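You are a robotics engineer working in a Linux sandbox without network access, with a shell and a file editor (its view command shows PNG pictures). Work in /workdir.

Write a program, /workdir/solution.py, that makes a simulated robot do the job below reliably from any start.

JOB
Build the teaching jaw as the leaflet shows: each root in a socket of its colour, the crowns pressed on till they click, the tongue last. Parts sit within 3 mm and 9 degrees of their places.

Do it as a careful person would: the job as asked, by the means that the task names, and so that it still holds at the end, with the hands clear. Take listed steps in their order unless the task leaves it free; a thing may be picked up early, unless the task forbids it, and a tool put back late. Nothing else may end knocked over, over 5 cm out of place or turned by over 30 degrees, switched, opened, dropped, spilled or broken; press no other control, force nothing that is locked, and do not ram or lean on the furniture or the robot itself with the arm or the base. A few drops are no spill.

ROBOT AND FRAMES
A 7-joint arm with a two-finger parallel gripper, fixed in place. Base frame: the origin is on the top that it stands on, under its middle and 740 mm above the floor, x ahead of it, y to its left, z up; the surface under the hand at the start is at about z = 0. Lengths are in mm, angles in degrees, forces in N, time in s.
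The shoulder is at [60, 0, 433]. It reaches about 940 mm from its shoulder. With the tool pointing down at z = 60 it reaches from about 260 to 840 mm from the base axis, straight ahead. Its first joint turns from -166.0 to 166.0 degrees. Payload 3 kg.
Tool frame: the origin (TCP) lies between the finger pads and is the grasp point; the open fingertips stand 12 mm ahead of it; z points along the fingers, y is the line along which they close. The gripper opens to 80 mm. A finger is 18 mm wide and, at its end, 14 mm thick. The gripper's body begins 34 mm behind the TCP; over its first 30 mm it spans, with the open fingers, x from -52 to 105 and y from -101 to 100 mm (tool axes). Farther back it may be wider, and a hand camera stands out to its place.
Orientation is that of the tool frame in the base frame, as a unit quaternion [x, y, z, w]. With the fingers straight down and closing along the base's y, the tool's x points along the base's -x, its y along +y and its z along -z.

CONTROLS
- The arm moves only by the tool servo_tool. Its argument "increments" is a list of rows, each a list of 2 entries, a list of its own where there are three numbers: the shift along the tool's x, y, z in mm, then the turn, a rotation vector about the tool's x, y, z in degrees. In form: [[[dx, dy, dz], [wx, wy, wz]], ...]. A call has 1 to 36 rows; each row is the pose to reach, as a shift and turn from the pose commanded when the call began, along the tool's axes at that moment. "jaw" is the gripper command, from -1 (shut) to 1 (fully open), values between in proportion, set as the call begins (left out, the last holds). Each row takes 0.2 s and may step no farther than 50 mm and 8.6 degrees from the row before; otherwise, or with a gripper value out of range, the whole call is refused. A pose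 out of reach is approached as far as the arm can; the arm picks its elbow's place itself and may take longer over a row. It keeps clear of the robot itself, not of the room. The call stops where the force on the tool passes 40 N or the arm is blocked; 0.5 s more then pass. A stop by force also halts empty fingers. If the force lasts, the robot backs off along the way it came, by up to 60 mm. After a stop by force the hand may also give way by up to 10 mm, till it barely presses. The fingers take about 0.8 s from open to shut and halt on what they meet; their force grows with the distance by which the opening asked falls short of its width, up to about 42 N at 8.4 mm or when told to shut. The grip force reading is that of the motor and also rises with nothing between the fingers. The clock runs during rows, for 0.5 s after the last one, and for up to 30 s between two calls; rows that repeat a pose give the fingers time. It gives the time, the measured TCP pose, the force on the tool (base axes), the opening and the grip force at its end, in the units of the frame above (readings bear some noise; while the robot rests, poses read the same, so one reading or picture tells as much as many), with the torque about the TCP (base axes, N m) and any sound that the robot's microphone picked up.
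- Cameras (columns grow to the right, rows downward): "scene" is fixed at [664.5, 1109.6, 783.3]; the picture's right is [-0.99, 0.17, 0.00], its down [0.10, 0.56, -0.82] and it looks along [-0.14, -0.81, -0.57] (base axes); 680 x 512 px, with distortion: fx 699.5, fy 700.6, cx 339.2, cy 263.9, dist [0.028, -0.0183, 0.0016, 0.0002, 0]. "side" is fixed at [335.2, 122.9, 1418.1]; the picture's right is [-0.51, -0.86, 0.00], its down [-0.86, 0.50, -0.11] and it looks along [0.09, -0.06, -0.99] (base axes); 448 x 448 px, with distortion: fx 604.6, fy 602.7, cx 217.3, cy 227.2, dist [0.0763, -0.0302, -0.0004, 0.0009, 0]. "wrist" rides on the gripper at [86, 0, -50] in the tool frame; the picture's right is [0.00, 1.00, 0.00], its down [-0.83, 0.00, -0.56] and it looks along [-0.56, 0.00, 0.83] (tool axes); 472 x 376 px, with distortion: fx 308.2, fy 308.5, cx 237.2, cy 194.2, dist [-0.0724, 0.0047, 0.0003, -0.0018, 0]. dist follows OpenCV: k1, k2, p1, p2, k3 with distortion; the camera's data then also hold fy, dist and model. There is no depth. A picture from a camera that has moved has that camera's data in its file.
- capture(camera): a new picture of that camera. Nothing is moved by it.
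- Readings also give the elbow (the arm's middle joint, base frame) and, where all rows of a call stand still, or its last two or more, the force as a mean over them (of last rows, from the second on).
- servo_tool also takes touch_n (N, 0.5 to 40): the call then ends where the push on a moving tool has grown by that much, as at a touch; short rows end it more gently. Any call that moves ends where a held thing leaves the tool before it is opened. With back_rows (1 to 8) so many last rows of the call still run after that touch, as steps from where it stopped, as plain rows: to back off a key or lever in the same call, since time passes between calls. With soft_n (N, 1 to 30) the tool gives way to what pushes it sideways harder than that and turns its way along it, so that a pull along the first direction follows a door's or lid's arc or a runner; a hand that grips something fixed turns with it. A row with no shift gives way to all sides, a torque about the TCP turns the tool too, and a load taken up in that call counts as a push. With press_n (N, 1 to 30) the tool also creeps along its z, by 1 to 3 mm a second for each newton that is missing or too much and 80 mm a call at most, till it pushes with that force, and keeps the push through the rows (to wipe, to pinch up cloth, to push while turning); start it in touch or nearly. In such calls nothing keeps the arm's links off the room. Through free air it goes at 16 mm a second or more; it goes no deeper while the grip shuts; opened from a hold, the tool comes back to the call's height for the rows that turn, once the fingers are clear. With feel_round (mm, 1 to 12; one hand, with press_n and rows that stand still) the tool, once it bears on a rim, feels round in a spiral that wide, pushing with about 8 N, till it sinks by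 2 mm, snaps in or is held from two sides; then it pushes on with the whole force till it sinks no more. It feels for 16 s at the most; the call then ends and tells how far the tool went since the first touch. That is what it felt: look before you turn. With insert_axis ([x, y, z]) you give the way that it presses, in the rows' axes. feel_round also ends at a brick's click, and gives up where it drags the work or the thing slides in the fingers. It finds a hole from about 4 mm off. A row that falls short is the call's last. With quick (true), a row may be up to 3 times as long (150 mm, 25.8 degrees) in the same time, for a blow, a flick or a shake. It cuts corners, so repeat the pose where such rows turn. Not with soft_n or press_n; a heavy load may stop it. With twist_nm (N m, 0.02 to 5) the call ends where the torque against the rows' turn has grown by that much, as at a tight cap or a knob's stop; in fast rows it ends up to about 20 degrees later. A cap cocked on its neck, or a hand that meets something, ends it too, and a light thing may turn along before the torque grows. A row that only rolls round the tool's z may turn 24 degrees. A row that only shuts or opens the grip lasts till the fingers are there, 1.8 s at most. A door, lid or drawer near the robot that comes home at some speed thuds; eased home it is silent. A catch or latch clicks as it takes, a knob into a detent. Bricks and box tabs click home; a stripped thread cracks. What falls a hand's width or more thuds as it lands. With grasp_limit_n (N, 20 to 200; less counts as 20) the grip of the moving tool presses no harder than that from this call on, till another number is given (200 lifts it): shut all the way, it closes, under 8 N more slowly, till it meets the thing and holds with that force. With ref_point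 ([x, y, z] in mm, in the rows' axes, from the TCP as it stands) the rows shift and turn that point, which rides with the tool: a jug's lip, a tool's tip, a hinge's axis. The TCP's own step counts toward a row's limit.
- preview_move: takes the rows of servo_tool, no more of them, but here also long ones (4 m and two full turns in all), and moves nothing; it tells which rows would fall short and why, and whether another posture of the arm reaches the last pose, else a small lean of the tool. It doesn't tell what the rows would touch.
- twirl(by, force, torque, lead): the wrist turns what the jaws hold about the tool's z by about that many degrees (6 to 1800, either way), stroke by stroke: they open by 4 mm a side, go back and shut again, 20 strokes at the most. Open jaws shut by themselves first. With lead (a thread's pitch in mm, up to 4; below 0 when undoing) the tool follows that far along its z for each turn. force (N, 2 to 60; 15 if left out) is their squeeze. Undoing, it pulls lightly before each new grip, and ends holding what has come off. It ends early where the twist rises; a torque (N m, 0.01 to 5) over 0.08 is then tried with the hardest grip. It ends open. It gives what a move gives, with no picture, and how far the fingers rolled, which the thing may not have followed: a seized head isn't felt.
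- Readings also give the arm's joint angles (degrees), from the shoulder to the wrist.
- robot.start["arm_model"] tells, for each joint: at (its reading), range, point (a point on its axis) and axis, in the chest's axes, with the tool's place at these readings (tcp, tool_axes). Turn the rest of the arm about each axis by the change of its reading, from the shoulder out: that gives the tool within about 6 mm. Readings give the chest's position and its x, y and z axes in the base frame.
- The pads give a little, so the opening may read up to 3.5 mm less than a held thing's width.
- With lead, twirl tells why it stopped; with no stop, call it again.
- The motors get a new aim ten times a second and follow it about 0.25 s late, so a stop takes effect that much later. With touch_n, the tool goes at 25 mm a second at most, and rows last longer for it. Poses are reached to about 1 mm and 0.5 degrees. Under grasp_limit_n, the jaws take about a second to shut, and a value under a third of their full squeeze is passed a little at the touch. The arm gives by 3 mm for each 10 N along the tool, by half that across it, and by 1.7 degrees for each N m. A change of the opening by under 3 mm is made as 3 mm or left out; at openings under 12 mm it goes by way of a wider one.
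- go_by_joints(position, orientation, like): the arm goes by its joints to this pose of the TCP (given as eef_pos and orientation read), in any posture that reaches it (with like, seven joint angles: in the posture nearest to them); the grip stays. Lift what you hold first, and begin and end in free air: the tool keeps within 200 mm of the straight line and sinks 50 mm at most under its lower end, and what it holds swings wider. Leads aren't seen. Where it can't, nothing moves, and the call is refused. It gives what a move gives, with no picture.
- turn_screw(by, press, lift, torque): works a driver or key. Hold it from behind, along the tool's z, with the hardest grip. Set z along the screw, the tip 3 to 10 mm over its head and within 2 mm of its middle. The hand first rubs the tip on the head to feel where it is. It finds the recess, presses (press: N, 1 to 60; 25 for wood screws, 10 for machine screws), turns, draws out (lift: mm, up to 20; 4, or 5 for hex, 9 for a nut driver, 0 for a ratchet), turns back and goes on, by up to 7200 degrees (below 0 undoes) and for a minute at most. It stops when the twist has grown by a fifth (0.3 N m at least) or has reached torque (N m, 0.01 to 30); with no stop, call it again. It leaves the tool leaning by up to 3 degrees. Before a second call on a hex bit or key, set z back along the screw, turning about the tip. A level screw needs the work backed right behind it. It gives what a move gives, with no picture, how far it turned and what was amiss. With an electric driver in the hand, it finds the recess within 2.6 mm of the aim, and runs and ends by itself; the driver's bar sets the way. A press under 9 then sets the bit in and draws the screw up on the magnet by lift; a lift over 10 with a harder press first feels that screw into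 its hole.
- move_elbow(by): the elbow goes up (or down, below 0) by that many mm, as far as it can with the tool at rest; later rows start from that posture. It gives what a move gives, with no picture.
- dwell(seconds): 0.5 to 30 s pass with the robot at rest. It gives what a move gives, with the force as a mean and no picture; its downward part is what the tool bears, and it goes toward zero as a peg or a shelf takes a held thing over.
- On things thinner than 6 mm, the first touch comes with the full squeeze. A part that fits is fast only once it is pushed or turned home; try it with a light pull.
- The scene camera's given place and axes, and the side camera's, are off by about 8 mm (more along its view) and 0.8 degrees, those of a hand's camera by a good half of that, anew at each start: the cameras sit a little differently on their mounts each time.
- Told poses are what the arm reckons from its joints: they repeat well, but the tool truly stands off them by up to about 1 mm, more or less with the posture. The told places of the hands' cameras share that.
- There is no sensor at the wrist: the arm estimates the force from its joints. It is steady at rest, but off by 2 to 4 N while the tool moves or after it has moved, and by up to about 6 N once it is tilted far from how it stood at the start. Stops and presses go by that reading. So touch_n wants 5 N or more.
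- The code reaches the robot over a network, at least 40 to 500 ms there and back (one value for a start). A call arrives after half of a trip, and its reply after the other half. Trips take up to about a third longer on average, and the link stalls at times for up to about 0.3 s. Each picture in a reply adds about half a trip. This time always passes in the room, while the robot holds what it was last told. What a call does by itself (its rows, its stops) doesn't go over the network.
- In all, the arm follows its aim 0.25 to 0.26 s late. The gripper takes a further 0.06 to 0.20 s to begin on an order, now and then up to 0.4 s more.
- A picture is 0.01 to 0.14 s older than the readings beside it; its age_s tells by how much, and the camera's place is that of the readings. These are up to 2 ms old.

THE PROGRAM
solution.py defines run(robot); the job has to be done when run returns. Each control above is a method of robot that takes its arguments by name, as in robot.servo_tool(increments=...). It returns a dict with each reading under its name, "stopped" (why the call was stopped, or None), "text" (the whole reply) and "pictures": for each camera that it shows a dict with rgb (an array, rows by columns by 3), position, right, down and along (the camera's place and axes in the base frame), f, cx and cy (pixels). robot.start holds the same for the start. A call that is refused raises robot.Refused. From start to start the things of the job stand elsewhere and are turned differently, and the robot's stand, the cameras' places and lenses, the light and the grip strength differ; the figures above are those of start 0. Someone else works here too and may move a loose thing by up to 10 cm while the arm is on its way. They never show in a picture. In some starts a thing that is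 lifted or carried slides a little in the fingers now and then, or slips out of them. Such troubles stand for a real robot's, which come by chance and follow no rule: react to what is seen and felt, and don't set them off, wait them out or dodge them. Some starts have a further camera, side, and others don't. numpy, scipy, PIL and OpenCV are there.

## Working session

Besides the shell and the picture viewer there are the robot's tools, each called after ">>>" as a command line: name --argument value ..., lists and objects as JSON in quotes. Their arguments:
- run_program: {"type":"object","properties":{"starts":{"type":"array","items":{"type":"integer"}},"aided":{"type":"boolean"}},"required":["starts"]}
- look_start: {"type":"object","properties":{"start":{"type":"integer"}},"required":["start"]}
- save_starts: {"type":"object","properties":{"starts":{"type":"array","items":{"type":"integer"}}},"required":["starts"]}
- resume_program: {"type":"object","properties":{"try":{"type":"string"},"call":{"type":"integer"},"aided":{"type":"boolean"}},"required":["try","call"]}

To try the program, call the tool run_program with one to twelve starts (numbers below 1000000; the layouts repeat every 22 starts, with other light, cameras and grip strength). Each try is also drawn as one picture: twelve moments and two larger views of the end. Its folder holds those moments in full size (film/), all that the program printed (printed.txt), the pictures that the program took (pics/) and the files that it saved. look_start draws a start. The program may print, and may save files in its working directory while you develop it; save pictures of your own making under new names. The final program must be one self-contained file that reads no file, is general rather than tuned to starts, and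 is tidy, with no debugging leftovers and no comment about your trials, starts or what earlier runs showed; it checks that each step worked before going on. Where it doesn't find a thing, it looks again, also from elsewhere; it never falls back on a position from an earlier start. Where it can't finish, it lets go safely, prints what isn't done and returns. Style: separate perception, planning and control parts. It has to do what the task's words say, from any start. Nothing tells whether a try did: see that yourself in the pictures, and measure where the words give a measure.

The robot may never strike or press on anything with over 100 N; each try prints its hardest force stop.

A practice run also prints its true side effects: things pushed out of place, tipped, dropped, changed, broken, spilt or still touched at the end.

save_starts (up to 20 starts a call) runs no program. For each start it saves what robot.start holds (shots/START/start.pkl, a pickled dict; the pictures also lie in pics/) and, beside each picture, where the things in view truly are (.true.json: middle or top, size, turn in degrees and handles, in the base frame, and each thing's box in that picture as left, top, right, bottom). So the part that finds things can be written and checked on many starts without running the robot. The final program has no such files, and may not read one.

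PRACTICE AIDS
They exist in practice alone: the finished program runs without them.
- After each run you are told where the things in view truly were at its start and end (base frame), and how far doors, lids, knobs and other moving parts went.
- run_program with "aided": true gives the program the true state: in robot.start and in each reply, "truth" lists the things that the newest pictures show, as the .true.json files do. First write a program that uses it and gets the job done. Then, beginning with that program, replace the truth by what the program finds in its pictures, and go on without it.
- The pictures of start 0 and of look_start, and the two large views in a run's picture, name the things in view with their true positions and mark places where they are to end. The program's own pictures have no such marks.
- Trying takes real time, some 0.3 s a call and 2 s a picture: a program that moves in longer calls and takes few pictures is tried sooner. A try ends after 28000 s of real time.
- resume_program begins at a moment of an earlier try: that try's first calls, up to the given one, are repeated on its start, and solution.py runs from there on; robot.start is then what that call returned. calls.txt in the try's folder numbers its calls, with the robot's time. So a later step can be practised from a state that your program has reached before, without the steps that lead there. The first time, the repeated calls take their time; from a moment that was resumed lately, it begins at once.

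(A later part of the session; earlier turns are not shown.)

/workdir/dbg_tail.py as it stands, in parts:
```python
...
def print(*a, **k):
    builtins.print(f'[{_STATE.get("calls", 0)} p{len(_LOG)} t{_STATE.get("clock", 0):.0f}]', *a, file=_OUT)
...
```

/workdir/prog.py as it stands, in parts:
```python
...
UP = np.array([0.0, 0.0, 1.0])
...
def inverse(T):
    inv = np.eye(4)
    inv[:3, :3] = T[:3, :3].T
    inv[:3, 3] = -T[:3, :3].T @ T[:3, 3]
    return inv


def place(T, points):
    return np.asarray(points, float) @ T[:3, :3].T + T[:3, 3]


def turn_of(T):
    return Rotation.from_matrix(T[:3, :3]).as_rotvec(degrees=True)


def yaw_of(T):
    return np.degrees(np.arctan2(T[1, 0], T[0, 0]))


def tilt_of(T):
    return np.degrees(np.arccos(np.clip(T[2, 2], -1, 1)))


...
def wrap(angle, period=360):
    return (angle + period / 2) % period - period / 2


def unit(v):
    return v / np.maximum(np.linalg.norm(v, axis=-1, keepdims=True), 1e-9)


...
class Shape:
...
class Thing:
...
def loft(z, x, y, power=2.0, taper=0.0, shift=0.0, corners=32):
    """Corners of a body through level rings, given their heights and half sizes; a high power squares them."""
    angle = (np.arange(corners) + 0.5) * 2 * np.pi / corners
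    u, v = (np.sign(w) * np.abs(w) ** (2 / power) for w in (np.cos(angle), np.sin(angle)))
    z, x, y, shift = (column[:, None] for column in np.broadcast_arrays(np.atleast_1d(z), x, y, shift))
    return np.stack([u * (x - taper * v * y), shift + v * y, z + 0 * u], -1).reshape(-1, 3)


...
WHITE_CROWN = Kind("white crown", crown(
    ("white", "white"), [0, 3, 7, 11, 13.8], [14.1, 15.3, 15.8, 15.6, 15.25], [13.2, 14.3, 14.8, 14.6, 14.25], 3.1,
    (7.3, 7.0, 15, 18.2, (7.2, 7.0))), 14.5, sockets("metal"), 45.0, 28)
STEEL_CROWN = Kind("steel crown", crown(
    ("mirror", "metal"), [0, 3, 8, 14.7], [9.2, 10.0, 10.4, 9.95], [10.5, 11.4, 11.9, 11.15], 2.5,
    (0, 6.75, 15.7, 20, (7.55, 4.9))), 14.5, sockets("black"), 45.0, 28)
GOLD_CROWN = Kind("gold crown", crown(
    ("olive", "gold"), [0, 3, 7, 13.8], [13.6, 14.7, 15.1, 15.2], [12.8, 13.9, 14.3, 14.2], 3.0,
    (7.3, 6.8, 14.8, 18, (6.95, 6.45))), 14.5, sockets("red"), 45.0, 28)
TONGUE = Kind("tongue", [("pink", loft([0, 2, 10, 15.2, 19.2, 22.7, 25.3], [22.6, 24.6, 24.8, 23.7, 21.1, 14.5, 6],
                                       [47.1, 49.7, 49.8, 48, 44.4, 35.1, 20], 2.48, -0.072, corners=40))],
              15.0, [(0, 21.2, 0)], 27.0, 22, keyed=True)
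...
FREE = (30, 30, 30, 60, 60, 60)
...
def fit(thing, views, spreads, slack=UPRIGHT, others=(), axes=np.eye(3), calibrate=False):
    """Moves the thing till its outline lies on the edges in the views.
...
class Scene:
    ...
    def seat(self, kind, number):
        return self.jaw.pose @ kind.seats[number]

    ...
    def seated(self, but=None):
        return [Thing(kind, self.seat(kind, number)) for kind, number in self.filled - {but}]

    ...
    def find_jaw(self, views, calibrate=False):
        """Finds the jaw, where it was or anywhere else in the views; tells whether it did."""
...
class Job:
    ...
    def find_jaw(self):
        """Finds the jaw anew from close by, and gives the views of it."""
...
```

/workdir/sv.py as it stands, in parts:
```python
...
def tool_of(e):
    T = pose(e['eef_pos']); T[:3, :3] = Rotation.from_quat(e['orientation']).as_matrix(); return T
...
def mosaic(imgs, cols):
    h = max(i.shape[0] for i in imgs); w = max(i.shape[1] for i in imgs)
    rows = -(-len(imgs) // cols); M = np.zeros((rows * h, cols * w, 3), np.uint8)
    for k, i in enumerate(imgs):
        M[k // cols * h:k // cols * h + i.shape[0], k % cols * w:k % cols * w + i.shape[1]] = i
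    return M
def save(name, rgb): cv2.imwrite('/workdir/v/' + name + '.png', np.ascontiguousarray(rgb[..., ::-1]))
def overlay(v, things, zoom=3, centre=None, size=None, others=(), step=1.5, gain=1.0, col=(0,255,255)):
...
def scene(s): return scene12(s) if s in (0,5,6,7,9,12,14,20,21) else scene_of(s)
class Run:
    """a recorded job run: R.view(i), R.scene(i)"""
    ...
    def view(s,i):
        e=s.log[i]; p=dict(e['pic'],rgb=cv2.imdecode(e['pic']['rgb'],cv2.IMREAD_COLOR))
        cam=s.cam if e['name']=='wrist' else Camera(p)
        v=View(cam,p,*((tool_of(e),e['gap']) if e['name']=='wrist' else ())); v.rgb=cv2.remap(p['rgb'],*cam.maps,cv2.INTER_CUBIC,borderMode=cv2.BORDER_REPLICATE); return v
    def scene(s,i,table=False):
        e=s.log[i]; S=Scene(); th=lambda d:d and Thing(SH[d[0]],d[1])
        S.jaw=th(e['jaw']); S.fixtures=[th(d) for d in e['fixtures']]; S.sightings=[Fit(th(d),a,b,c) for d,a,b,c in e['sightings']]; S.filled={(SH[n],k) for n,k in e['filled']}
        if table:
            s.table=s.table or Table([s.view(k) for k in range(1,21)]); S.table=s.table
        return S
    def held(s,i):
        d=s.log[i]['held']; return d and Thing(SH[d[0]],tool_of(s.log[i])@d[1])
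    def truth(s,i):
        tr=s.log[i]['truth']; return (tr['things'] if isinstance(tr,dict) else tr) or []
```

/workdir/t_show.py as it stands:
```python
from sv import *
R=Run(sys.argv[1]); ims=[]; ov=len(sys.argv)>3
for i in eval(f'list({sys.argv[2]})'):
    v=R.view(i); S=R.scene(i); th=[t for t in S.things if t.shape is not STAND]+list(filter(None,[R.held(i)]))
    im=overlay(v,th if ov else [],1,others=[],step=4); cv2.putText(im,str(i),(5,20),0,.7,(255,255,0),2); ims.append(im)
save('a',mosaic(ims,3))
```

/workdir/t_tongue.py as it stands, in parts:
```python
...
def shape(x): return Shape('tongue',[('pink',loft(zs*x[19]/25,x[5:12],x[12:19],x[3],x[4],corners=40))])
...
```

```bash
cd /workdir && cat > t_hold3.py <<'EOF'
from sv import *
# truth of held parts against the nominal (planned) hold, per in-hand picture
for r in sys.argv[1:]:
    R=Run(r); prev=None; out=[]
    for i,e in enumerate(R.log):
        if e['held'] is None: prev=None; continue
        if prev is not None: continue
        prev=1; p=R.held(i); T=tool_of(e)
        c=[t for t in R.truth(i) if t['name']=='model '+p.shape.name and np.linalg.norm(np.array(t['centre'])-p.middle)<30]
        if not c: out.append(f'{i}:{p.shape.name[:6]} -'); continue
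        t=c[0]; y=T[:3,1]; a=unit(np.cross(y,UP)); d=(np.array(t['centre'])-p.middle)@np.c_[a,y,np.cross(a,y)]
        out.append(f'{i}:{p.shape.name[:6]} l{180-tilt_of(T):.0f} {d[0]:.1f},{d[1]:.1f},{d[2]:.1f} t{t["tilt"]:.0f} y{wrap(t["yaw"]-yaw_of(p.pose),360 if p.shape.keyed else 180):.0f}')
    print(r,' | '.join(out))
print(t)
EOF
OMP_NUM_THREADS=1 python t_hold3.py runs/../014_start{0,5,9,12,19,20} 2>&1 | sed 's#runs/../##' || true; OMP_NUM_THREADS=1 python t_hold3.py 014_start{0,5,9,12,19,20}
```

```text
Traceback (most recent call last):
  File "/workdir/t_hold3.py", line 4, in <module>
    R=Run(r); prev=None; out=[]
  File "/workdir/sv.py", line 75, in __init__
    s.L=pickle.load(open(f'/workdir/runs/{name}/log.pkl','rb')); s.log=s.L['log']; s.cam=Camera(s.L['start']['pictures']['wrist'])
                    ~~~~^^^^^^^^^^^^^^^^^^^^^^^^^^^^^^^^^^^^^^
FileNotFoundError: [Errno 2] No such file or directory: '/workdir/runs/014_start0/log.pkl'
014_start0 61:inciso l20 -0.7,-0.3,0.0 t0 y3 | 67:inciso l30 -0.6,0.2,0.6 t0 y0 | 73:inciso l10 0.5,-0.9,-0.6 t1 y-4 | 79:inciso l0 -0.7,0.9,0.2 t0 y-1 | 85:canine l0 1.9,0.6,1.0 t0 y3 | 99:canine l0 -0.7,-0.2,-0.3 t0 y-0 | 105:premol l0 -0.5,-0.7,0.7 t0 y0 | 111:premol l0 0.5,0.8,1.5 t0 y-1 | 117:premol l0 -0.2,-0.7,0.0 t0 y0 | 123:molar l0 0.1,-0.5,1.3 t4 y-1 | 129:molar l0 0.6,-0.7,-0.2 t0 y0 | 135:wisdom l0 0.1,-0.3,0.1 t1 y-0 | 141:wisdom - | 147:premol l40 0.2,-0.2,-0.2 t0 y2 | 328:molar  l0 0.9,0.4,-0.0 t1 y-0 | 334:implan l0 -0.9,-1.0,-0.3 t0 y-0
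014_start5 31:inciso l50 0.0,-0.3,-0.5 t1 y-0 | 37:inciso l0 0.2,0.4,0.7 t1 y1 | 46:inciso l0 0.0,0.1,0.4 t0 y-1 | 107:inciso l25 -0.4,0.2,-0.6 t1 y-2 | 113:canine l0 -0.6,0.0,0.5 t0 y0 | 119:canine l0 0.4,0.1,-0.1 t0 y0 | 133:premol l35 0.0,0.3,-0.1 t1 y-1 | 139:premol l0 -0.0,0.5,0.0 t0 y-1 | 145:premol l0 0.3,-0.0,1.3 t0 y1 | 151:molar l10 -0.1,-0.4,-0.2 t1 y0 | 157:molar l0 -1.0,-0.1,0.3 t0 y-1 | 163:wisdom - | 169:wisdom l0 -0.5,-0.1,0.5 t0 y0 | 175:premol l0 -0.1,-0.3,-0.1 t0 y-0 | 181:implan l35 0.0,-0.2,0.4 t0 y-2 | 186:implan l0 -0.2,-0.8,0.0 t0 y-1 | 192:molar  l30 -0.1,-0.2,0.7 t1 y0 | 204:steel  - | 210:gold c - | 216:white  - | 228:tongue - | 233:tongue - | 242:tongue -
014_start9 161:inciso l10 0.6,-0.3,-0.3 t0 y-1 | 167:inciso l0 -0.1,0.3,-0.1 t0 y1 | 173:inciso l30 -0.1,-0.4,1.1 t1 y0 | 179:inciso l0 0.1,-0.3,-0.5 t0 y-2 | 185:canine l20 -0.5,-1.1,1.3 t0 y-1 | 191:canine l0 0.1,0.0,0.5 t0 y0 | 197:premol l0 -0.2,-0.7,0.7 t0 y-0 | 229:premol l25 -0.4,-0.1,0.7 t0 y-1 | 238:premol l22 0.5,4.2,-0.5 t19 y-4 | 244:premol l0 0.4,-0.6,0.8 t0 y-0 | 250:molar l0 1.2,0.0,-0.5 t0 y-1 | 256:molar l0 0.3,0.0,0.1 t0 y1 | 262:wisdom - | 268:wisdom l0 0.1,-0.5,-0.3 t0 y0 | 274:implan l0 0.6,1.2,0.5 t1 y0 | 280:premol l0 1.2,0.0,0.0 t1 y-0 | 286:molar  l20 0.3,0.5,-0.1 t0 y-1 | 298:steel  - | 305:gold c - | 311:white  - | 316:white  - | 328:tongue - | 337:tongue -
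014_start12 31:inciso l0 -0.4,0.5,-0.8 t1 y-2 | 37:inciso l0 -0.1,-0.5,-0.1 t1 y2 | 43:inciso l10 -1.0,-0.5,0.3 t0 y-2 | 49:inciso l0 -0.2,-0.7,0.2 t0 y1 | 101:canine l10 -1.7,-0.5,1.2 t91 y-1 | 106:canine l30 1.7,0.4,-3.0 t3 y-3 | 112:canine l30 0.2,0.5,-0.2 t0 y-1 | 118:premol l0 -0.5,-0.7,0.5 t0 y-0 | 124:premol l0 -1.2,0.2,1.1 t1 y-0 | 129:premol l10 -0.6,-0.6,0.3 t0 y1 | 134:premol l0 1.0,0.4,1.5 t0 y-1 | 140:molar l0 0.0,-1.1,1.2 t0 y-1 | 146:molar l0 -0.6,-0.2,0.5 t1 y-1 | 152:wisdom - | 164:wisdom l0 -0.6,0.6,1.5 t4 y-0 | 354:molar  l0 -0.2,0.3,-0.2 t1 y0 | 360:implan l0 -0.1,-0.0,0.2 t0 y-0 | 433:premol l0 0.6,-0.5,0.6 t0 y1 | 445:steel  - | 451:white  - | 465:gold c - | 487:tongue - | 492:tongue - | 509:tongue - | 521:tongue -
014_start19 31:inciso l0 1.0,-0.2,0.2 t0 y1 | 37:inciso l0 -0.5,0.2,0.3 t1 y2 | 42:inciso l10 -0.5,-0.6,-0.2 t0 y0 | 48:inciso l0 -0.5,0.2,0.4 t0 y-4 | 54:canine l0 -0.1,0.4,0.7 t0 y0 | 60:canine l0 0.6,-0.1,0.4 t0 y0 | 66:premol l10 -0.7,-0.1,1.3 t1 y2 | 72:premol l0 -1.3,-0.3,1.0 t0 y-2 | 78:premol l0 0.8,-0.2,0.2 t1 y0 | 141:molar l0 0.1,-0.1,0.8 t0 y1 | 147:molar l31 0.4,-0.3,0.2 t0 y1 | 152:molar l0 -1.2,-0.1,-0.1 t0 y-0 | 158:wisdom l0 -1.4,0.2,0.8 t0 y-0 | 164:wisdom - | 170:implan l0 0.2,0.7,0.3 t0 y-1 | 176:premol l40 -1.0,0.3,0.7 t0 y-1 | 181:premol l0 0.5,-0.8,-0.0 t1 y-0 | 198:molar  l30 1.2,-0.7,0.3 t90 y26 | 203:molar  l30 -0.3,0.5,-0.9 t1 y-0 | 215:gold c - | 221:white  - | 227:steel  - | 232:steel  - | 244:tongue - | 253:tongue -
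014_start20 31:inciso l20 0.4,1.0,0.6 t0 y-2 | 37:inciso l25 0.6,-0.4,0.4 t1 y-2 | 43:inciso l0 0.3,-0.2,0.3 t0 y-1 | 49:inciso l0 -1.9,1.0,0.4 t0 y-1 | 59:canine l0 -0.7,-0.4,2.2 t2 y-1 | 69:canine l10 -0.0,0.2,0.3 t90 y-1 | 74:canine l45 0.3,-0.6,0.8 t90 y1 | 80:canine l0 -1.0,-0.5,-0.1 t0 y-1 | 90:premol l0 -0.5,-0.4,0.7 t0 y-1 | 96:premol l0 0.0,1.2,0.6 t1 y-1 | 102:premol l25 0.2,-0.9,0.1 t0 y1 | 107:premol l0 -1.0,0.3,0.4 t0 y-0 | 113:molar l25 -1.5,0.0,-0.3 t1 y-1 | 119:molar l0 1.4,0.1,0.6 t0 y-0 | 125:wisdom - | 131:wisdom l30 -1.9,0.7,0.3 t1 y-0 | 137:implan l0 -0.2,0.1,0.1 t0 y-1 | 143:premol l0 -0.2,-1.1,0.1 t0 y1 | 149:molar  l0 0.4,-0.8,-0.0 t1 y-0 | 161:white  - | 167:steel  - | 172:steel  - | 178:gold c - | 190:tongue - | 195:tongue - | 204:tongue -
{'name': 'model molar stump', 'centre': [465.0, 215.0, 107.0], 'size': [28.0, 26.0, 39.0], 'yaw': 154.0, 'tilt': 1, 'foot_top_z': [87.0, 126.0]}
```

```bash
cd /workdir && OMP_NUM_THREADS=1 python t_show.py 014_start0 "[147,153,155,157,161,163]" o
```

```text
(no output)
```

View /workdir/v/a.png

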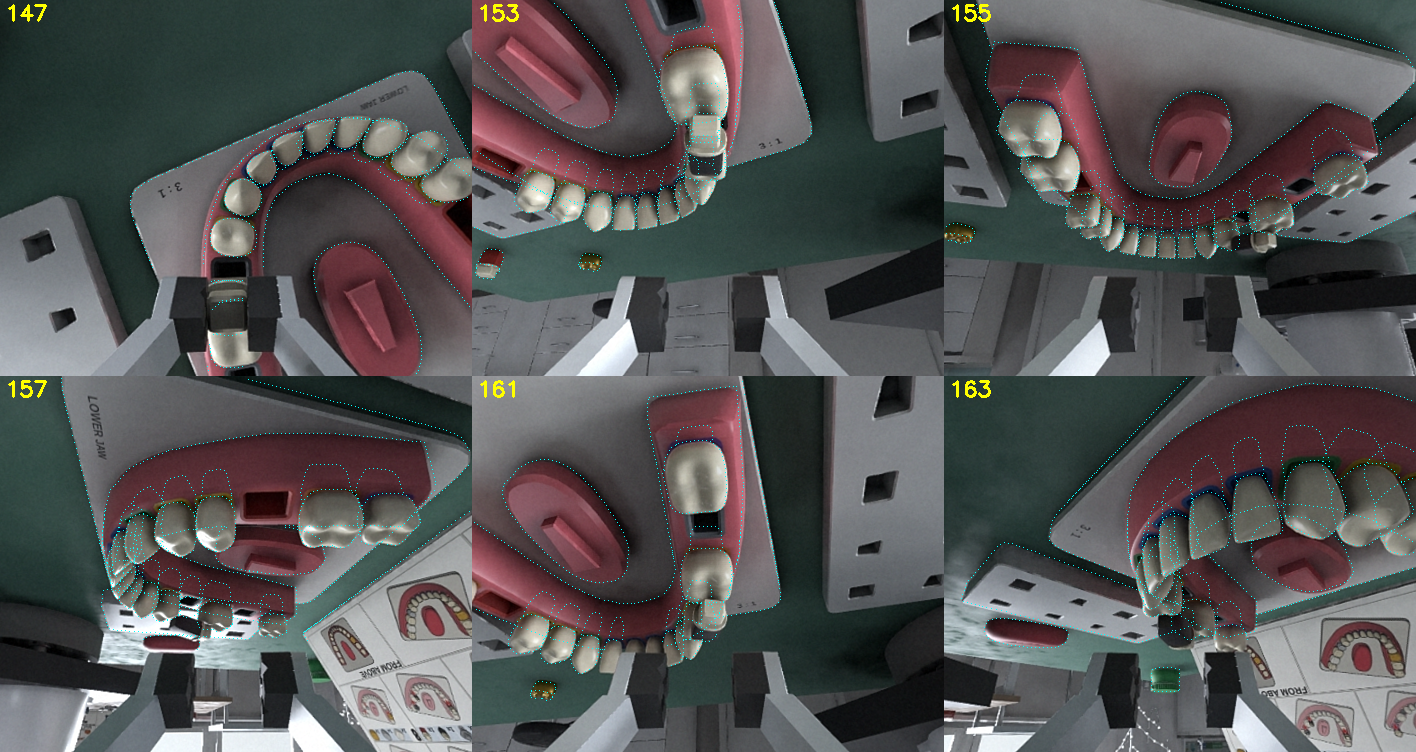

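```bash
cd /workdir && for s in 5 12 19 20; do echo "== $s"; grep -B2 -A1 "passed its limit" runs/014_start$s/calls2.txt | sed 's/stopped in row \([0-9]*\): the force on the tool/ROW\1/; s/(the readings.*q\[/q[/; s/; the commanded.*q\[/ q[/' | cut -c1-260; done
```

```text
== 5
541 go_by_joints [409.5  42.9 128.5] {} -> t1071.7 [409.7, 43.0, 128.4] F[0.5, -0.4, 0.7] gap13.1 gf28.2 None None q[5.4, 15.6, 0.5, 161.8, -4.2, 2.7, -101.0]
543 servo_tool [[0.0, 0.8, 1.4], [0.3, -0.8, -0.2]] {} -> t1073.1 [408.8, 43.2, 127.3] F[0.6, 0.0, 0.8] gap13.1 gf28.4 None None q[1.8, 15.9, 3.7, 162.1, -3.3, 1.8, -102.4]
544 servo_tool [[1.2, 0.5, 70.1], [-0.1, -0.0, -0.1]] {'touch_n': 12} -> t1077.1 [408.9, 42.4, 58.5] F[0.4, 1.1, 1.0] gap13.1 gf28.4 ROW16 passed its limit at 40 N q[4.8, 32.1, 0.5, 156.4, -4.3, -8.8, -101.6]
545 servo_tool [[0, 0, 0], [0, 0, 0]] {} -> t1078.2 [408.9, 42.4, 58.5] F[0.3, 0.7, 0.2] gap13.1 gf28.4 None None q[4.8, 32.1, 0.5, 156.4, -4.3, -8.8, -101.6]
--
616 go_by_joints [536.8 124.3 131.5] {} -> t1210.3 [537.3, 123.9, 131.6] F[1.4, 1.2, -0.9] gap17.1 gf29.9 None None q[5.6, 33.4, 3.7, 118.7, 20.1, 53.9, -157.5]
618 servo_tool [[0.3, -0.5, 2.1], [-0.1, 0.7, 0.5]] {} -> t1211.7 [536.3, 124.9, 129.8] F[1.1, 0.8, -0.6] gap17.1 gf30.2 None None q[6.0, 33.3, 3.6, 119.1, 19.8, 53.0, -156.9]
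619 servo_tool [[34.4, -0.3, 61.1], [0.0, 0.1, 0.1]] {'touch_n': 12} -> t1215.5 [536.7, 124.9, 61.4] F[0.7, 1.2, 0.8] gap17.1 gf29.7 ROW16 passed its limit at 40 N q[5.3, 43.1, 4.6, 115.3, 19.9, 47.3, -158.4]
620 servo_tool [[0, 0, 0], [0, 0, 0]] {} -> t1216.6 [536.7, 124.9, 61.4] F[0.8, 1.2, 0.5] gap17.1 gf30.1 None None q[5.3, 43.1, 4.6, 115.3, 19.9, 47.2, -158.4]
== 12
1281 servo_tool [[-6.4, -0.3, 42.7], [0.0, 0.0, 0.0]] {'touch_n': 12} -> t2885.7 [544.7, 115.4, 62.0] F[0.4, 0.1, 2.2] gap28.9 gf28.7 ROW10 changed by as much as was asked q[12.5, 38.4, 0.9, 127.3, 14.6, 21.1, 27.4]
1282 servo_tool [[-0.1, -0.2, 3.0], [0.1, 0.1, 0.0]] {'touch_n': 12} -> t2887.0 [545.4, 115.7, 61.7] F[-0.7, 0.2, 7.9] gap28.9 gf29.0 None None q[12.4, 38.5, 1.0, 127.1, 14.6, 21.3, 27.4]
1283 servo_tool [[0, 0, 0], [0, 0, 0]] {'press_n': 28, 'insert_axis': [-0.1476056789122591, -0.006255410930454848, 0.9890265079293589]} -> t2888.9 [545.9, 115.5, 57.1] F[0.3, 0.6, 2.5] gap28.9 gf29.1 ROW6 passed its limit at 40 N q[12.4, 39.2, 1.0, 126.7, 14.6
1284 servo_tool [[0, 0, 0], [0, 0, 0]] {} -> t2890.2 [546.0, 115.6, 57.1] F[0.7, 0.6, 0.4] gap28.9 gf29.1 None None q[12.4, 39.2, 1.0, 126.7, 14.6, 20.9, 27.3]
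== 19
114 go_by_joints [418.  191.9 126. ] {} -> t239.7 [418.1, 191.8, 125.3] F[1.7, -1.6, 0.4] gap15.6 gf26.4 None None q[21.4, 21.8, 9.1, 156.6, 15.0, -8.1, -23.2]
116 servo_tool [[-0.4, 0.3, 1.2], [-0.5, -0.4, 0.2]] {} -> t241.0 [418.8, 192.7, 124.9] F[0.2, -1.5, 0.3] gap15.6 gf26.0 None None q[18.1, 22.2, 11.7, 156.6, 14.0, -8.8, -23.2]
117 servo_tool [[12.8, -0.6, 69.0], [0.1, -0.0, 0.1]] {'touch_n': 12} -> t244.9 [418.2, 192.6, 56.9] F[0.3, -0.9, 0.0] gap15.6 gf26.2 ROW16 passed its limit at 40 N q[18.2, 37.2, 10.7, 150.9, 12.4, -18.0, -23.7]
118 servo_tool [[0.4, -0.2, 2.3], [0.2, -0.1, 0.1]] {'touch_n': 12} -> t246.0 [418.2, 192.7, 56.8] F[-1.2, -1.6, 5.7] gap15.6 gf26.1 None None q[18.4, 37.2, 10.6, 150.9, 12.5, -18.1, -23.7]
--
166 servo_tool [[-0.8, -0.3, 1.5], [0.1, -0.0, 0.2]] {} -> t327.1 [453.6, 206.0, 124.6] F[1.0, -1.0, 0.4] gap19.7 gf26.1 None None q[29.9, 23.0, -1.6, 145.5, 3.6, 11.7, -156.6]
167 servo_tool [[0.2, 0.1, 70.1], [0.0, 0.1, -0.1]] {'touch_n': 12} -> t331.0 [454.7, 205.6, 55.9] F[0.4, -1.1, 4.3] gap19.7 gf26.5 None None q[28.1, 35.7, -0.1, 140.7, 2.6, 3.6, -156.0]
168 servo_tool [[0, 0, 0], [0, 0, 0]] {'jaw': -0.2825} -> t332.0 [453.9, 206.7, 55.4] F[-0.8, -0.1, 0.1] gap28.9 gf0.1 ROW1 passed its limit at 40 N q[28.4, 35.8, -0.2, 140.7, 2.6, 3.5, -155.8]
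169 servo_tool [[-0.1, -0.0, -29.1], [0.0, 0.0, 0.0]] {} -> t333.2 [453.6, 206.1, 84.4] F[0.6, -0.9, 0.1] gap28.9 gf0.1 None None q[28.2, 30.5, -0.3, 143.1, 1.9, 6.5, -155.3]
== 20
684 servo_tool [[1.1, 0.1, 43.3], [-0.1, 0.1, -0.1]] {'touch_n': 12} -> t1547.3 [465.4, 216.7, 61.8] F[-0.9, -1.6, 0.6] gap29.1 gf27.0 ROW10 changed by as much as was asked q[25.6, 35.5, 1.9, 138.0, -0.9, 7.7, -126.5]
685 servo_tool [[-0.2, 0.6, 3.4], [0.0, -0.1, 0.3]] {'touch_n': 12} -> t1548.6 [465.4, 216.5, 61.6] F[-1.1, -0.5, 5.6] gap29.1 gf27.6 None None q[25.6, 35.5, 1.9, 138.2, -0.7, 7.4, -126.1]
686 servo_tool [[0, 0, 0], [0, 0, 0]] {'press_n': 28, 'insert_axis': [0.02383045453681729, -0.003476358064880683, 0.999709970126923]} -> t1550.3 [466.1, 216.5, 56.3] F[-2.3, -0.5, 0.1] gap29.0 gf27.4 ROW5 passed its limit at 41 N q[25.5, 36.5, 1.8, 137.7, -1.0
687 servo_tool [[0, 0, 0], [0, 0, 0]] {} -> t1551.5 [466.2, 216.5, 56.3] F[-1.9, -0.3, -1.2] gap29.0 gf27.1 None None q[25.5, 36.5, 1.8, 137.7, -1.0, 6.8, -125.9]
--
712 servo_tool [[0, 0, 0], [0, 0, 0]] {'jaw': 0.4890094399244984} -> t1606.3 [206.7, -105.7, 102.9] F[2.5, -2.2, -0.2] gap60.0 gf0.2 None None q[-32.5, 14.6, -0.3, 172.2, 38.6, 19.4, -189.5]
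713 servo_tool [[-0.0, 0.1, -0.0], [0.2, -0.0, -0.2]] {} -> t1607.4 [206.7, -105.8, 102.9] F[2.1, -1.5, -0.4] gap60.0 gf0.1 None None q[-33.0, 14.6, 0.0, 172.2, 39.0, 19.4, -190.4]
714 servo_tool [[37.1, 0.1, 79.8], [-0.1, -0.0, 0.0]] {'touch_n': 12} -> t1612.1 [207.0, -105.3, 15.5] F[-0.3, -2.0, 0.0] gap60.0 gf0.1 ROW19 passed its limit at 40 N q[-51.9, 40.5, 14.0, 162.7, 34.9, 1.0, -192.1]
715 servo_tool [[0, 0, 0], [0, 0, 0]] {'jaw': -1, 'grasp_limit_n': 36} -> t1614.1 [207.1, -105.5, 15.5] F[1.1, -3.5, 16.1] gap48.5 gf26.8 None None q[-52.0, 40.5, 14.0, 162.7, 34.9, 0.9, -192.1]
```

```bash
cd /workdir && awk -F'[][ ]' '$2>=95 && $2<=275' runs/014_start5/out.txt | grep -v "seating\|short" | cut -c1-200 | head -50
```

```text
[107 p42 t226]    unmoved jaw 0.00 n0 [0. 0.]
[107 p42 t226] incisor [272.6 145.9  24.9] yaw -39 tilt 0 lean10 askew0 roll0 w17.1 tcp[ 0.  0. 41.] tools 10->10 cost4.5 seat1 z18
[116 p42 t241] SETBACK the arm finds no way to the incisor
[123 p45 t254]    unmoved tray 0.61 n145 [1.  0.2]
[123 p45 t254] incisor [ 321.9 -244.8   24.9] yaw -95 tilt 0 lean0 askew0 roll0 w17.1 tcp[ 0.  0. 38.] tools 0->0 cost1.5 seat2 z18
[125 p46 t263]    hover 0.70 0.80 83 [0.2 0.4] [0.  0.1] 0.64 0.78
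[129 p46 t271]    grip 15.7 17.1
[133 p47 t277]    hold 0.29 [-0.2  0.  -0.5] [-0.3  0.4  0.1] | 0.30 [ 0.3  0.1 -1.2] [-0.4  1.9 -0.3] flip 0.17
[133 p47 t277]    jaw 0.47/0.39 n340 shift 0.9
[145 p51 t297]    unmoved jaw 0.25 n80 [5.4 2.1]
[197 p77 t388] survey [] ['leaflet', 'tray', 'tray', 'glove box', 'jar'] 0.40
[197 p77 t388] incisor [272.7 146.   24.9] yaw -36 tilt 0 lean10 askew0 roll0 w17.1 tcp[ 0. -0. 38.] tools 10->10 cost5.1 seat1 z18
[205 p77 t424] SETBACK the arm finds no way to the incisor
[212 p80 t436]    unmoved jaw 0.25 n79 [5.  2.2]
[264 p106 t524] survey [] ['leaflet', 'tray', 'tray', 'glove box', 'jar'] 0.40
[264 p106 t524] incisor [272.9 145.9  24.9] yaw -37 tilt 0 lean25 askew0 roll0 w17.1 tcp[-4.  0. 41.] tools 25->25 cost5.8 seat1 z18
[266 p107 t558]    hover 0.66 0.60 63 [0.6 0.4] [0.1 0.6] 0.66 0.78
[270 p107 t566]    grip 15.5 17.1
[274 p108 t572]    hold 0.21 [-0.2  0.4 -1.5] [-0.1  0.3  0.1] | 0.24 [-0.1  0.6 -4.3] [-0.4  3.3 -0.2] flip 0.10
[274 p108 t572]    jaw 0.52/0.40 n341 shift 1.1
```

```bash
cd /workdir && grep -E "^(10[6-9]|11[0-6]|19[89]|20[0-5]|26[45]) " runs/014_start5/calls2.txt | cut -c1-200; echo;  awk -F'[][ ]' '$2>=1290' runs/014_start12/out.txt | grep -v "seating [a-s]\|seating w\|unmoved" | uniq | cut -c1-200 | head -70
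```

```text
106 go_by_joints [290.1 155.9 118.4] {} -> t226.5 [290.7, 155.8, 118.0] F[0.3, -0.3, -0.8] gap25.9 gf0.0 None None q[32.0, 13.8, 1.7, 162.4, 1.9, 22.9, 1.9]
108 go_by_joints REFUSED it found no way there; nothing moved
109 go_by_joints [311.9 148.2 163. ] {} -> t237.1 [311.4, 148.2, 162.9] F[-0.6, 0.3, -1.2] gap25.9 gf0.1 None None q[-4.6, 3.1, 33.6, 166.4, -1.4, 23.7, -55.1]
110 go_by_joints REFUSED it found no way there; nothing moved
111 go_by_joints REFUSED it found no way there; nothing moved
112 go_by_joints [332.6 161.  212.6] {} -> t238.7 [332.3, 161.1, 213.0] F[-0.4, -1.0, -1.4] gap25.9 gf0.1 None None q[-2.8, -6.8, 34.8, 162.6, 9.0, 36.0, -62.1]
113 go_by_joints REFUSED it found no way there; nothing moved
114 go_by_joints REFUSED it found no way there; nothing moved
115 go_by_joints [350.8 134.6 207.3] {} -> t240.6 [350.6, 134.4, 207.3] F[-0.2, 0.3, -0.6] gap25.9 gf0.1 None None q[-8.0, -6.6, 35.5, 164.7, 2.8, 29.7, -88.5]
116 go_by_joints REFUSED it found no way there; nothing moved
198 go_by_joints [332.7 132.5 131.1] {} -> t420.5 [332.9, 132.5, 131.3] F[0.6, -0.8, -0.9] gap24.7 gf0.0 None None q[31.4, 11.5, -5.5, 162.5, -22.3, 19.2, 96.3]
199 go_by_joints REFUSED it found no way there; nothing moved
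200 go_by_joints REFUSED it found no way there; nothing moved
201 go_by_joints [355.1 144.3 181.4] {} -> t422.1 [355.3, 144.6, 182.0] F[0.1, -1.1, -1.1] gap24.7 gf0.1 None None q[30.3, 2.4, -2.8, 160.3, -15.5, 30.3, 90.5]
202 go_by_joints REFUSED it found no way there; nothing moved
203 go_by_joints REFUSED it found no way there; nothing moved
204 go_by_joints [346.7 132.  186.9] {} -> t424.1 [346.1, 131.9, 187.0] F[1.3, -0.9, -0.4] gap24.7 gf0.0 None None q[5.5, -1.5, 19.9, 165.0, -9.5, 25.8, 76.5]
205 go_by_joints REFUSED it found no way there; nothing moved
265 go_by_joints [269.7 148.3 129. ] {} -> t557.9 [269.5, 147.9, 129.1] F[0.8, -0.9, -0.7] gap33.7 gf0.1 None None q[55.9, 10.1, -18.8, 166.5, -98.9, 21.1, -7.7]

[1300 p473 t2920]    find jaw True [0.3 0.1] 0.42
[1306 p476 t2941] tongue [ 192.  -122.8   12.6] yaw 17 tilt 0 lean25 askew0 roll0 w50.6 tcp[ 0. -0. 15.] tools 25->25 cost4.9 TABLE [ 275. -275.] tilt0
[1315 p476 t2959] SETBACK the arm finds no way to the tongue
[1324 p479 t2976] tongue [ 192.  -122.6   12.6] yaw 17 tilt 0 lean45 askew0 roll0 w50.4 tcp[-0.  0. 18.] tools 45->45 cost4.2 TABLE [ 275. -275.] tilt0
[1326 p480 t2986]    hover 0.78 0.89 113 [0.6 0.2] [0.2 0.1] 0.71 0.87
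[1330 p480 t2992] SETBACK the hand met something on its way down to the tongue
[1339 p483 t3007] tongue [ 192.  -122.6   12.6] yaw 17 tilt 0 lean30 askew0 roll0 w50.6 tcp[-0.  0. 15.] tools 30->30 cost5.6 TABLE [ 275. -275.] tilt0
[1348 p483 t3024] SETBACK the arm finds no way to the tongue
[1356 p486 t3038] tongue [ 192.1 -122.6   12.6] yaw 17 tilt 0 lean30 askew0 roll0 w48.4 tcp[  0. -11.  21.] tools 30->30 cost7.1 TABLE [ 275. -275.] tilt0
[1358 p487 t3049]    hover 0.74 0.86 91 [1.4 0.8] [0.2 0. ] 0.68 0.89
[1362 p487 t3059]    grip 45.9 48.4
[1367 p488 t3066]    hold 0.15 [ 0.3  0.2 -1.4] [ 0.2 -0.1  0.1] | 0.21 [ 1.3  0.2 -2.4] [0.1 0.5 0.2] flip 0.05
[1369 p488 t3073]    short -0.9 [ 0.4 -0.5] [-0.7, -0.3, 2.6] False 
[1379 p491 t3090] tongue [ 275.6 -275.8   12.6] yaw 61 tilt 0 lean0 askew0 roll0 w50.4 tcp[-0.  0. 15.] tools 0->0 cost1.9 seat0 z27
[1381 p492 t3097]    hover 0.78 0.90 116 [0.7 0.1] [0.1 0. ] 0.71 0.90
[1385 p492 t3107]    grip 48.5 50.4
[1390 p493 t3116]    hold 0.23 [ 0.6 -0.1 -1.4] [-0.  -0.  -0.2] | 0.25 [ 1.2 -0.1 -1.6] [ 0.3 -0.3 -0.5] flip 0.11
[1390 p493 t3116]    jaw 0.47/0.42 n91 shift 0.4
[1393 p493 t3123]    short 2.2 [ 0.2 -0.2] [-1.6, 2.0, 9.0] False 
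[1395 p493 t3127]    short 1.9 [ 0.3 -0.2] [-1.2, -0.4, 5.0] False 
[1399 p494 t3132]    seating tongue 0 0.68 0.89 n114 proud 2.4 [-1.3  0.2 -0.4]
[1411 p500 t3154]    find jaw True [0.3 0. ] 0.42
[1411 p500 t3154]    seating tongue 0 0.51 0.89 n664 proud 3.4 [-0.8  0.  -0.1]
[1411 p500 t3154] NOT HOME tongue 0
[1411 p500 t3154] tongue [502.   43.7  43. ] yaw -135 tilt 1 lean0 askew0 roll0 w50.4 tcp[ 0. -0. 15.] tools 1->0 cost1.1 seat0 z27
[1413 p501 t3160]    hover 0.52 0.92 112 [0.6 0.5] [0.1 0.1] 0.47 0.89
[1417 p501 t3170]    grip 48.5 50.4
[1419 p501 t3172] SETBACK the tongue slipped out of the fingers
[1429 p505 t3190]    search tongue [501.  44.   0.] 4 1
[1436 p508 t3205] tongue [503.9  42.4  44.2] yaw 51 tilt 11 lean10 askew0 roll0 w50.5 tcp[-0.  4. 18.] tools 12->10 cost4.4 seat0 z27
[1438 p509 t3212]    hover 0.26 0.68 111 [0.5 0.5] [0.8 4.7] 0.25 0.78
[1442 p509 t3220]    grip 48.5 50.5
[1447 p510 t3230]    hold 0.11 [ 0.2 -0.4 -0.5] [-0.3 -0.9  3.3] | 0.14 [ 0.5 -0.8 -0.6] [-1.2 -2.1  4.4] flip 0.14
[1447 p510 t3230]    jaw 0.48/0.42 n104 shift 0.1
[1451 p510 t3238]    short 12.6 [ 0.3 -0.6] [1.9, -1.5, 1.1] False 
[1453 p510 t3257]    short 10.9 [10.5 -1.7] [0.7, -0.2, 2.7] False 
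[1453 p510 t3257] JAM tongue
[1455 p510 t3261]    replanned lean9 askew3 roll0 w48.7 tcp[ 1.  4. 19.] tools 9->9 cost4.5 seat0 z27
[1457 p511 t3262]    hold 0.10 [ 0.  -0.3  0.8] [-0.4 -1.   2.1] | 0.13 [ 1.  -0.4  1. ] [-0.5 -4.1  2.4] flip 0.13
[1457 p511 t3262]    jaw 0.51/0.42 n110 shift 0.0
[1461 p511 t3270]    short 11.8 [ 1.7 -0.4] [8.2, 0.3, 0.2] False 
[1463 p511 t3284]    short 11.1 [ 9.7 -5.8] [-0.5, 0.5, 1.7] False 
[1463 p511 t3284] JAM tongue
[1465 p511 t3288]    replanned lean5 askew6 roll1 w48.7 tcp[-1. -4. 18.] tools 5->5 cost1.2 seat0 z27
[1468 p512 t3294]    hold 0.14 [ 0.2  0.5 -3.2] [ 1.3 -0.9 -7.3] | 0.26 [ 2.   1.1 -4.4] [ 3.8 -5.4 -7.1] flip 0.04
[1468 p512 t3294]    jaw 0.48/0.42 n110 shift 0.2
[1468 p512 t3294]    replanned lean3 askew2 roll-3 w48.7 tcp[-1. -3. 23.] tools 3->3 cost0.3 seat0 z27
[1470 p513 t3296]    hold 0.27 [0.3 0.  0.4] [ 0.4 -0.1  0.1] | 0.28 [0.8 0.2 0.3] [ 1.6 -0.7  0.1] flip 0.08
[1470 p513 t3296]    jaw 0.48/0.42 n110 shift 0.1
[1474 p513 t3305]    short 2.3 [ 0.6 -0.8] [-0.4, 1.3, 1.2] False 
[1476 p513 t3309]    short 2.2 [ 1.  -0.6] [-0.7, 0.4, 6.5] False 
[1480 p514 t3314]    seating tongue 0 0.52 0.92 n112 proud 1.9 [ 0.7  0.1 -0.4]
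[1492 p520 t3339]    find jaw True [0.2 0.1] 0.40
[1492 p520 t3339]    seating tongue 0 0.48 0.90 n631 proud 3.1 [-0.8 -0.2 -0.1]
[1492 p520 t3339] NOT HOME tongue 0
[1492 p520 t3339] tongue [501.5  43.5  42.7] yaw -135 tilt 1 lean0 askew0 roll0 w50.4 tcp[ 0. -0. 15.] tools 1->0 cost1.4 seat0 z27
[1495 p521 t3349]    hover 0.53 0.93 112 [0.5 0.4] [0.1 0.1] 0.46 0.90
[1499 p521 t3358]    grip 48.5 50.4
[1503 p522 t3362]    hold 0.22 [ 0.8  0.2 -1.1] [ 0.1 -0.3  0.7] | 0.27 [ 1.8  0.2 -2.4] [ 0.1 -0.4  0.3] flip 0.08
[1503 p522 t3362]    jaw 0.48/0.40 n108 shift 0.2
[1506 p522 t3370]    short 1.8 [ 0.8 -0.1] [-1.5, 1.4, 8.7] False 
[1508 p522 t3374]    short 1.5 [ 0.6 -0. ] [0.5, 0.5, 2.7] False 
[1512 p523 t3378]    seating tongue 0 0.53 0.93 n112 proud 2.1 [-0.   0.3 -0.4]
```

```bash
cd /workdir && cat > t_tg.py <<'EOF'
from sv import *
R=Run('014_start5'); ims=[]
n=len(R.log)
for i in list(range(235,241))+list(range(217,223)):
    v=R.view(i); S=R.scene(i); c=place(S.jaw.pose,(0,21,30))
    ims.append(overlay(v,[S.jaw] if i<230 else [],2.4,c,170,gain=1.2,step=4))
save('a',mosaic(ims,4))
EOF
OMP_NUM_THREADS=1 python t_tg.py; grep -h "tongue 0" runs/014_start{5,9,19,20}/out.txt | cut -c1-120
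```

```text
[783 p235 t1519]    seating tongue 0 0.68 0.91 n113 proud 1.9 [-1.4 -0.6 -0.4]
[795 p241 t1537]    seating tongue 0 0.51 0.92 n654 proud 3.2 [-0.6 -0.2 -0.2]
[795 p241 t1537] NOT HOME tongue 0
[814 p244 t1568]    seating tongue 0 0.53 0.93 n112 proud 1.6 [0.8 0.8 0.2]
[971 p330 t2031]    seating tongue 0 0.54 0.90 n111 proud 0.7 [ 3.1  0.3 -0.1]
[983 p336 t2049]    seating tongue 0 0.51 0.89 n631 proud 3.1 [-0.9 -0.2  0. ]
[983 p336 t2049] NOT HOME tongue 0
[1002 p339 t2082]    seating tongue 0 0.69 0.90 n113 proud 1.9 [-1.3  0.5 -0.4]
[829 p246 t1619]    seating tongue 0 0.54 0.87 n111 proud 1.4 [ 2.3  0.  -1.3]
[841 p252 t1639]    seating tongue 0 0.53 0.78 n636 proud 3.1 [-0.7 -0.2 -1. ]
[841 p252 t1639] NOT HOME tongue 0
[860 p255 t1671]    seating tongue 0 0.71 0.90 n114 proud 2.2 [-1.3 -0.2 -0.1]
[752 p197 t1693]    seating tongue 0 0.58 0.97 n112 proud 1.7 [ 0.3 -0.9 -0. ]
[764 p203 t1711]    seating tongue 0 0.51 0.92 n651 proud 3.0 [-0.6  0.2 -0.2]
[764 p203 t1711] NOT HOME tongue 0
[783 p206 t1748]    seating tongue 0 0.70 0.96 n114 proud 1.8 [-1.2 -0.   0. ]
```

View /workdir/v/a.png

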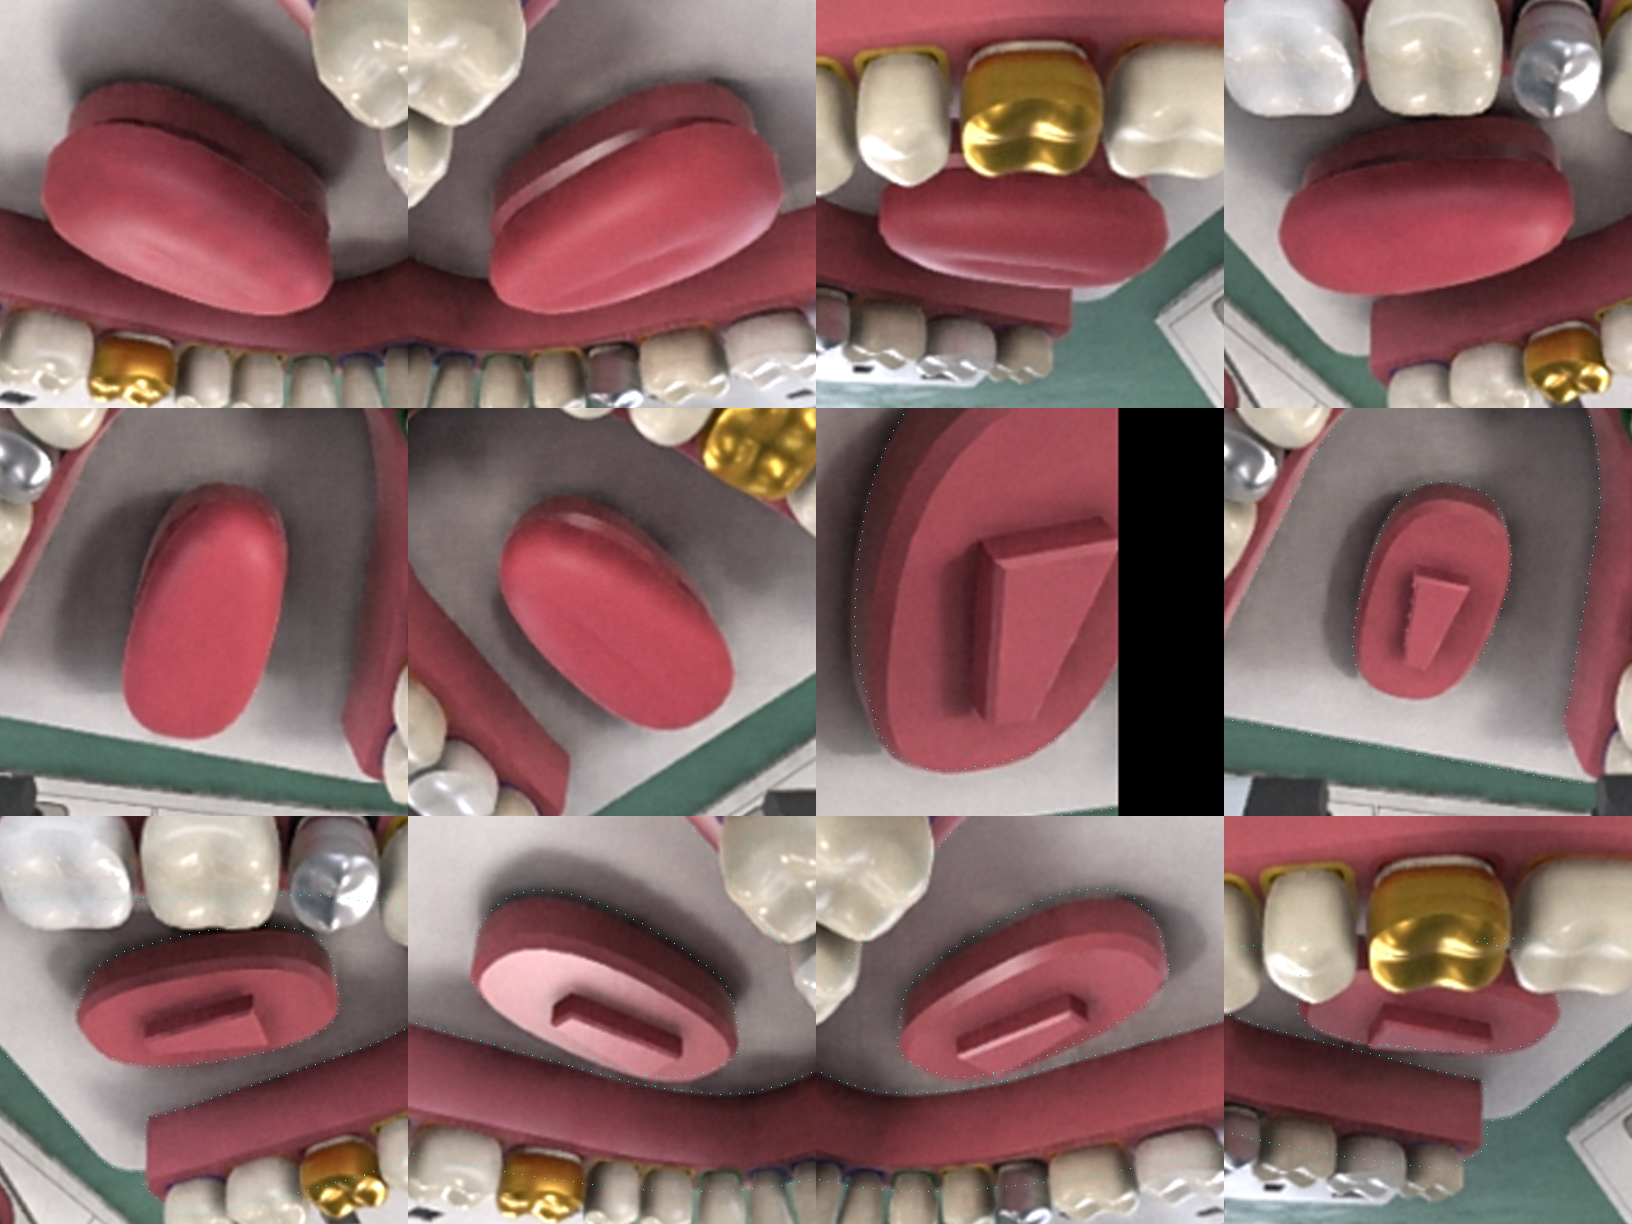

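```bash
cd /workdir && cat > t_tg.py <<'EOF'
from sv import *
for r,idx in (('014_start5',range(235,241)),('014_start9',range(330,336)),('014_start19',range(246,252)),('014_start20',range(197,203)),('014_start12',range(514,520))):
    R=Run(r); V=[R.view(i) for i in idx]; S=R.scene(idx[-1]); S.find_jaw(V)
    for k in (TONGUE,WHITE_CROWN,STEEL_CROWN,GOLD_CROWN):
        f=fit(Thing(k,S.seat(k,0)),V,[3,2,1.5,1,.8],FREE,[S.jaw]+S.seated((k,0))); D=inverse(S.seat(k,0))@f.thing.pose
        print(r[9:],k.name,D[:3,3].round(1),turn_of(D).round(1),end=' | ')
    print()
R=Run('014_start5'); ims=[]
for i in (219,220,221,218):
    v=R.view(i); S=R.scene(i); c=place(S.jaw.pose,(0,21,30))
    top=Thing(Shape('t',[('pink',loft([29.9,30],22.8,43.4,2.6,shift=21.2))]),S.jaw.pose); peg=Thing(Shape('t',[('pink',loft([30,39],7,20.4,40,0.105,21,corners=8))]),S.jaw.pose)
    ims.append(overlay(v,[top,peg],4,c,130,gain=1.2,step=1.5))
save('a',mosaic(ims,4))
EOF
OMP_NUM_THREADS=1 python t_tg.py
```

```text
5 tongue [0.4 0.2 3.3] [-0.7 -0.1 -0.2] | 5 white crown [-0.1 -0.   0.5] [-0.6  0.1  0.5] | 5 steel crown [0.3 0.3 1.3] [ 1.7 -2.3  1.6] | 5 gold crown [0.4 0.1 0.8] [ 1.8 -1.5  1.2] | 
9 tongue [-0.2 -0.7  3.1] [-0.9 -0.2  0. ] | 9 white crown [-0.1 -0.4  0.7] [-2.   0.3  0.6] | 9 steel crown [0.4 0.7 1.2] [ 1.8 -1.6  0.7] | 9 gold crown [ 0.6 -0.3  0.4] [ 0.8 -2.4  0.7] | 
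19 tongue [ 0.2 -0.7  3.2] [-0.8 -0.3 -1.1] | 19 white crown [-0.1 -0.3  0.5] [-0.6  0.1 -1.1] | 19 steel crown [0.2 0.6 1. ] [ 2.  -1.9  0.7] | 19 gold crown [ 1.1 -0.2  0.6] [ 1.4 -2.7 -0.5] | 
20 tongue [-0.  -0.5  3.1] [-0.6  0.2 -0.4] | 20 white crown [-0.2 -0.3  0.4] [-2.7  0.4 -0.6] | 20 steel crown [0.1 0.2 1.2] [ 2.6 -0.6 -3.3] | 20 gold crown [ 0.5 -0.4  0.8] [-1.4 -2.1 -1.9] | 
12 tongue [ 0.3 -0.4  3.1] [-0.9 -0.2 -0.2] | 12 white crown [0.6 0.  0.4] [-0.8 -1.   0.3] | 12 steel crown [0.4 0.8 0.8] [ 2.5 -1.7 -3.6] | 12 gold crown [ 0.8 -0.3  0.4] [ 1.4 -2.7  1.5] | 
```

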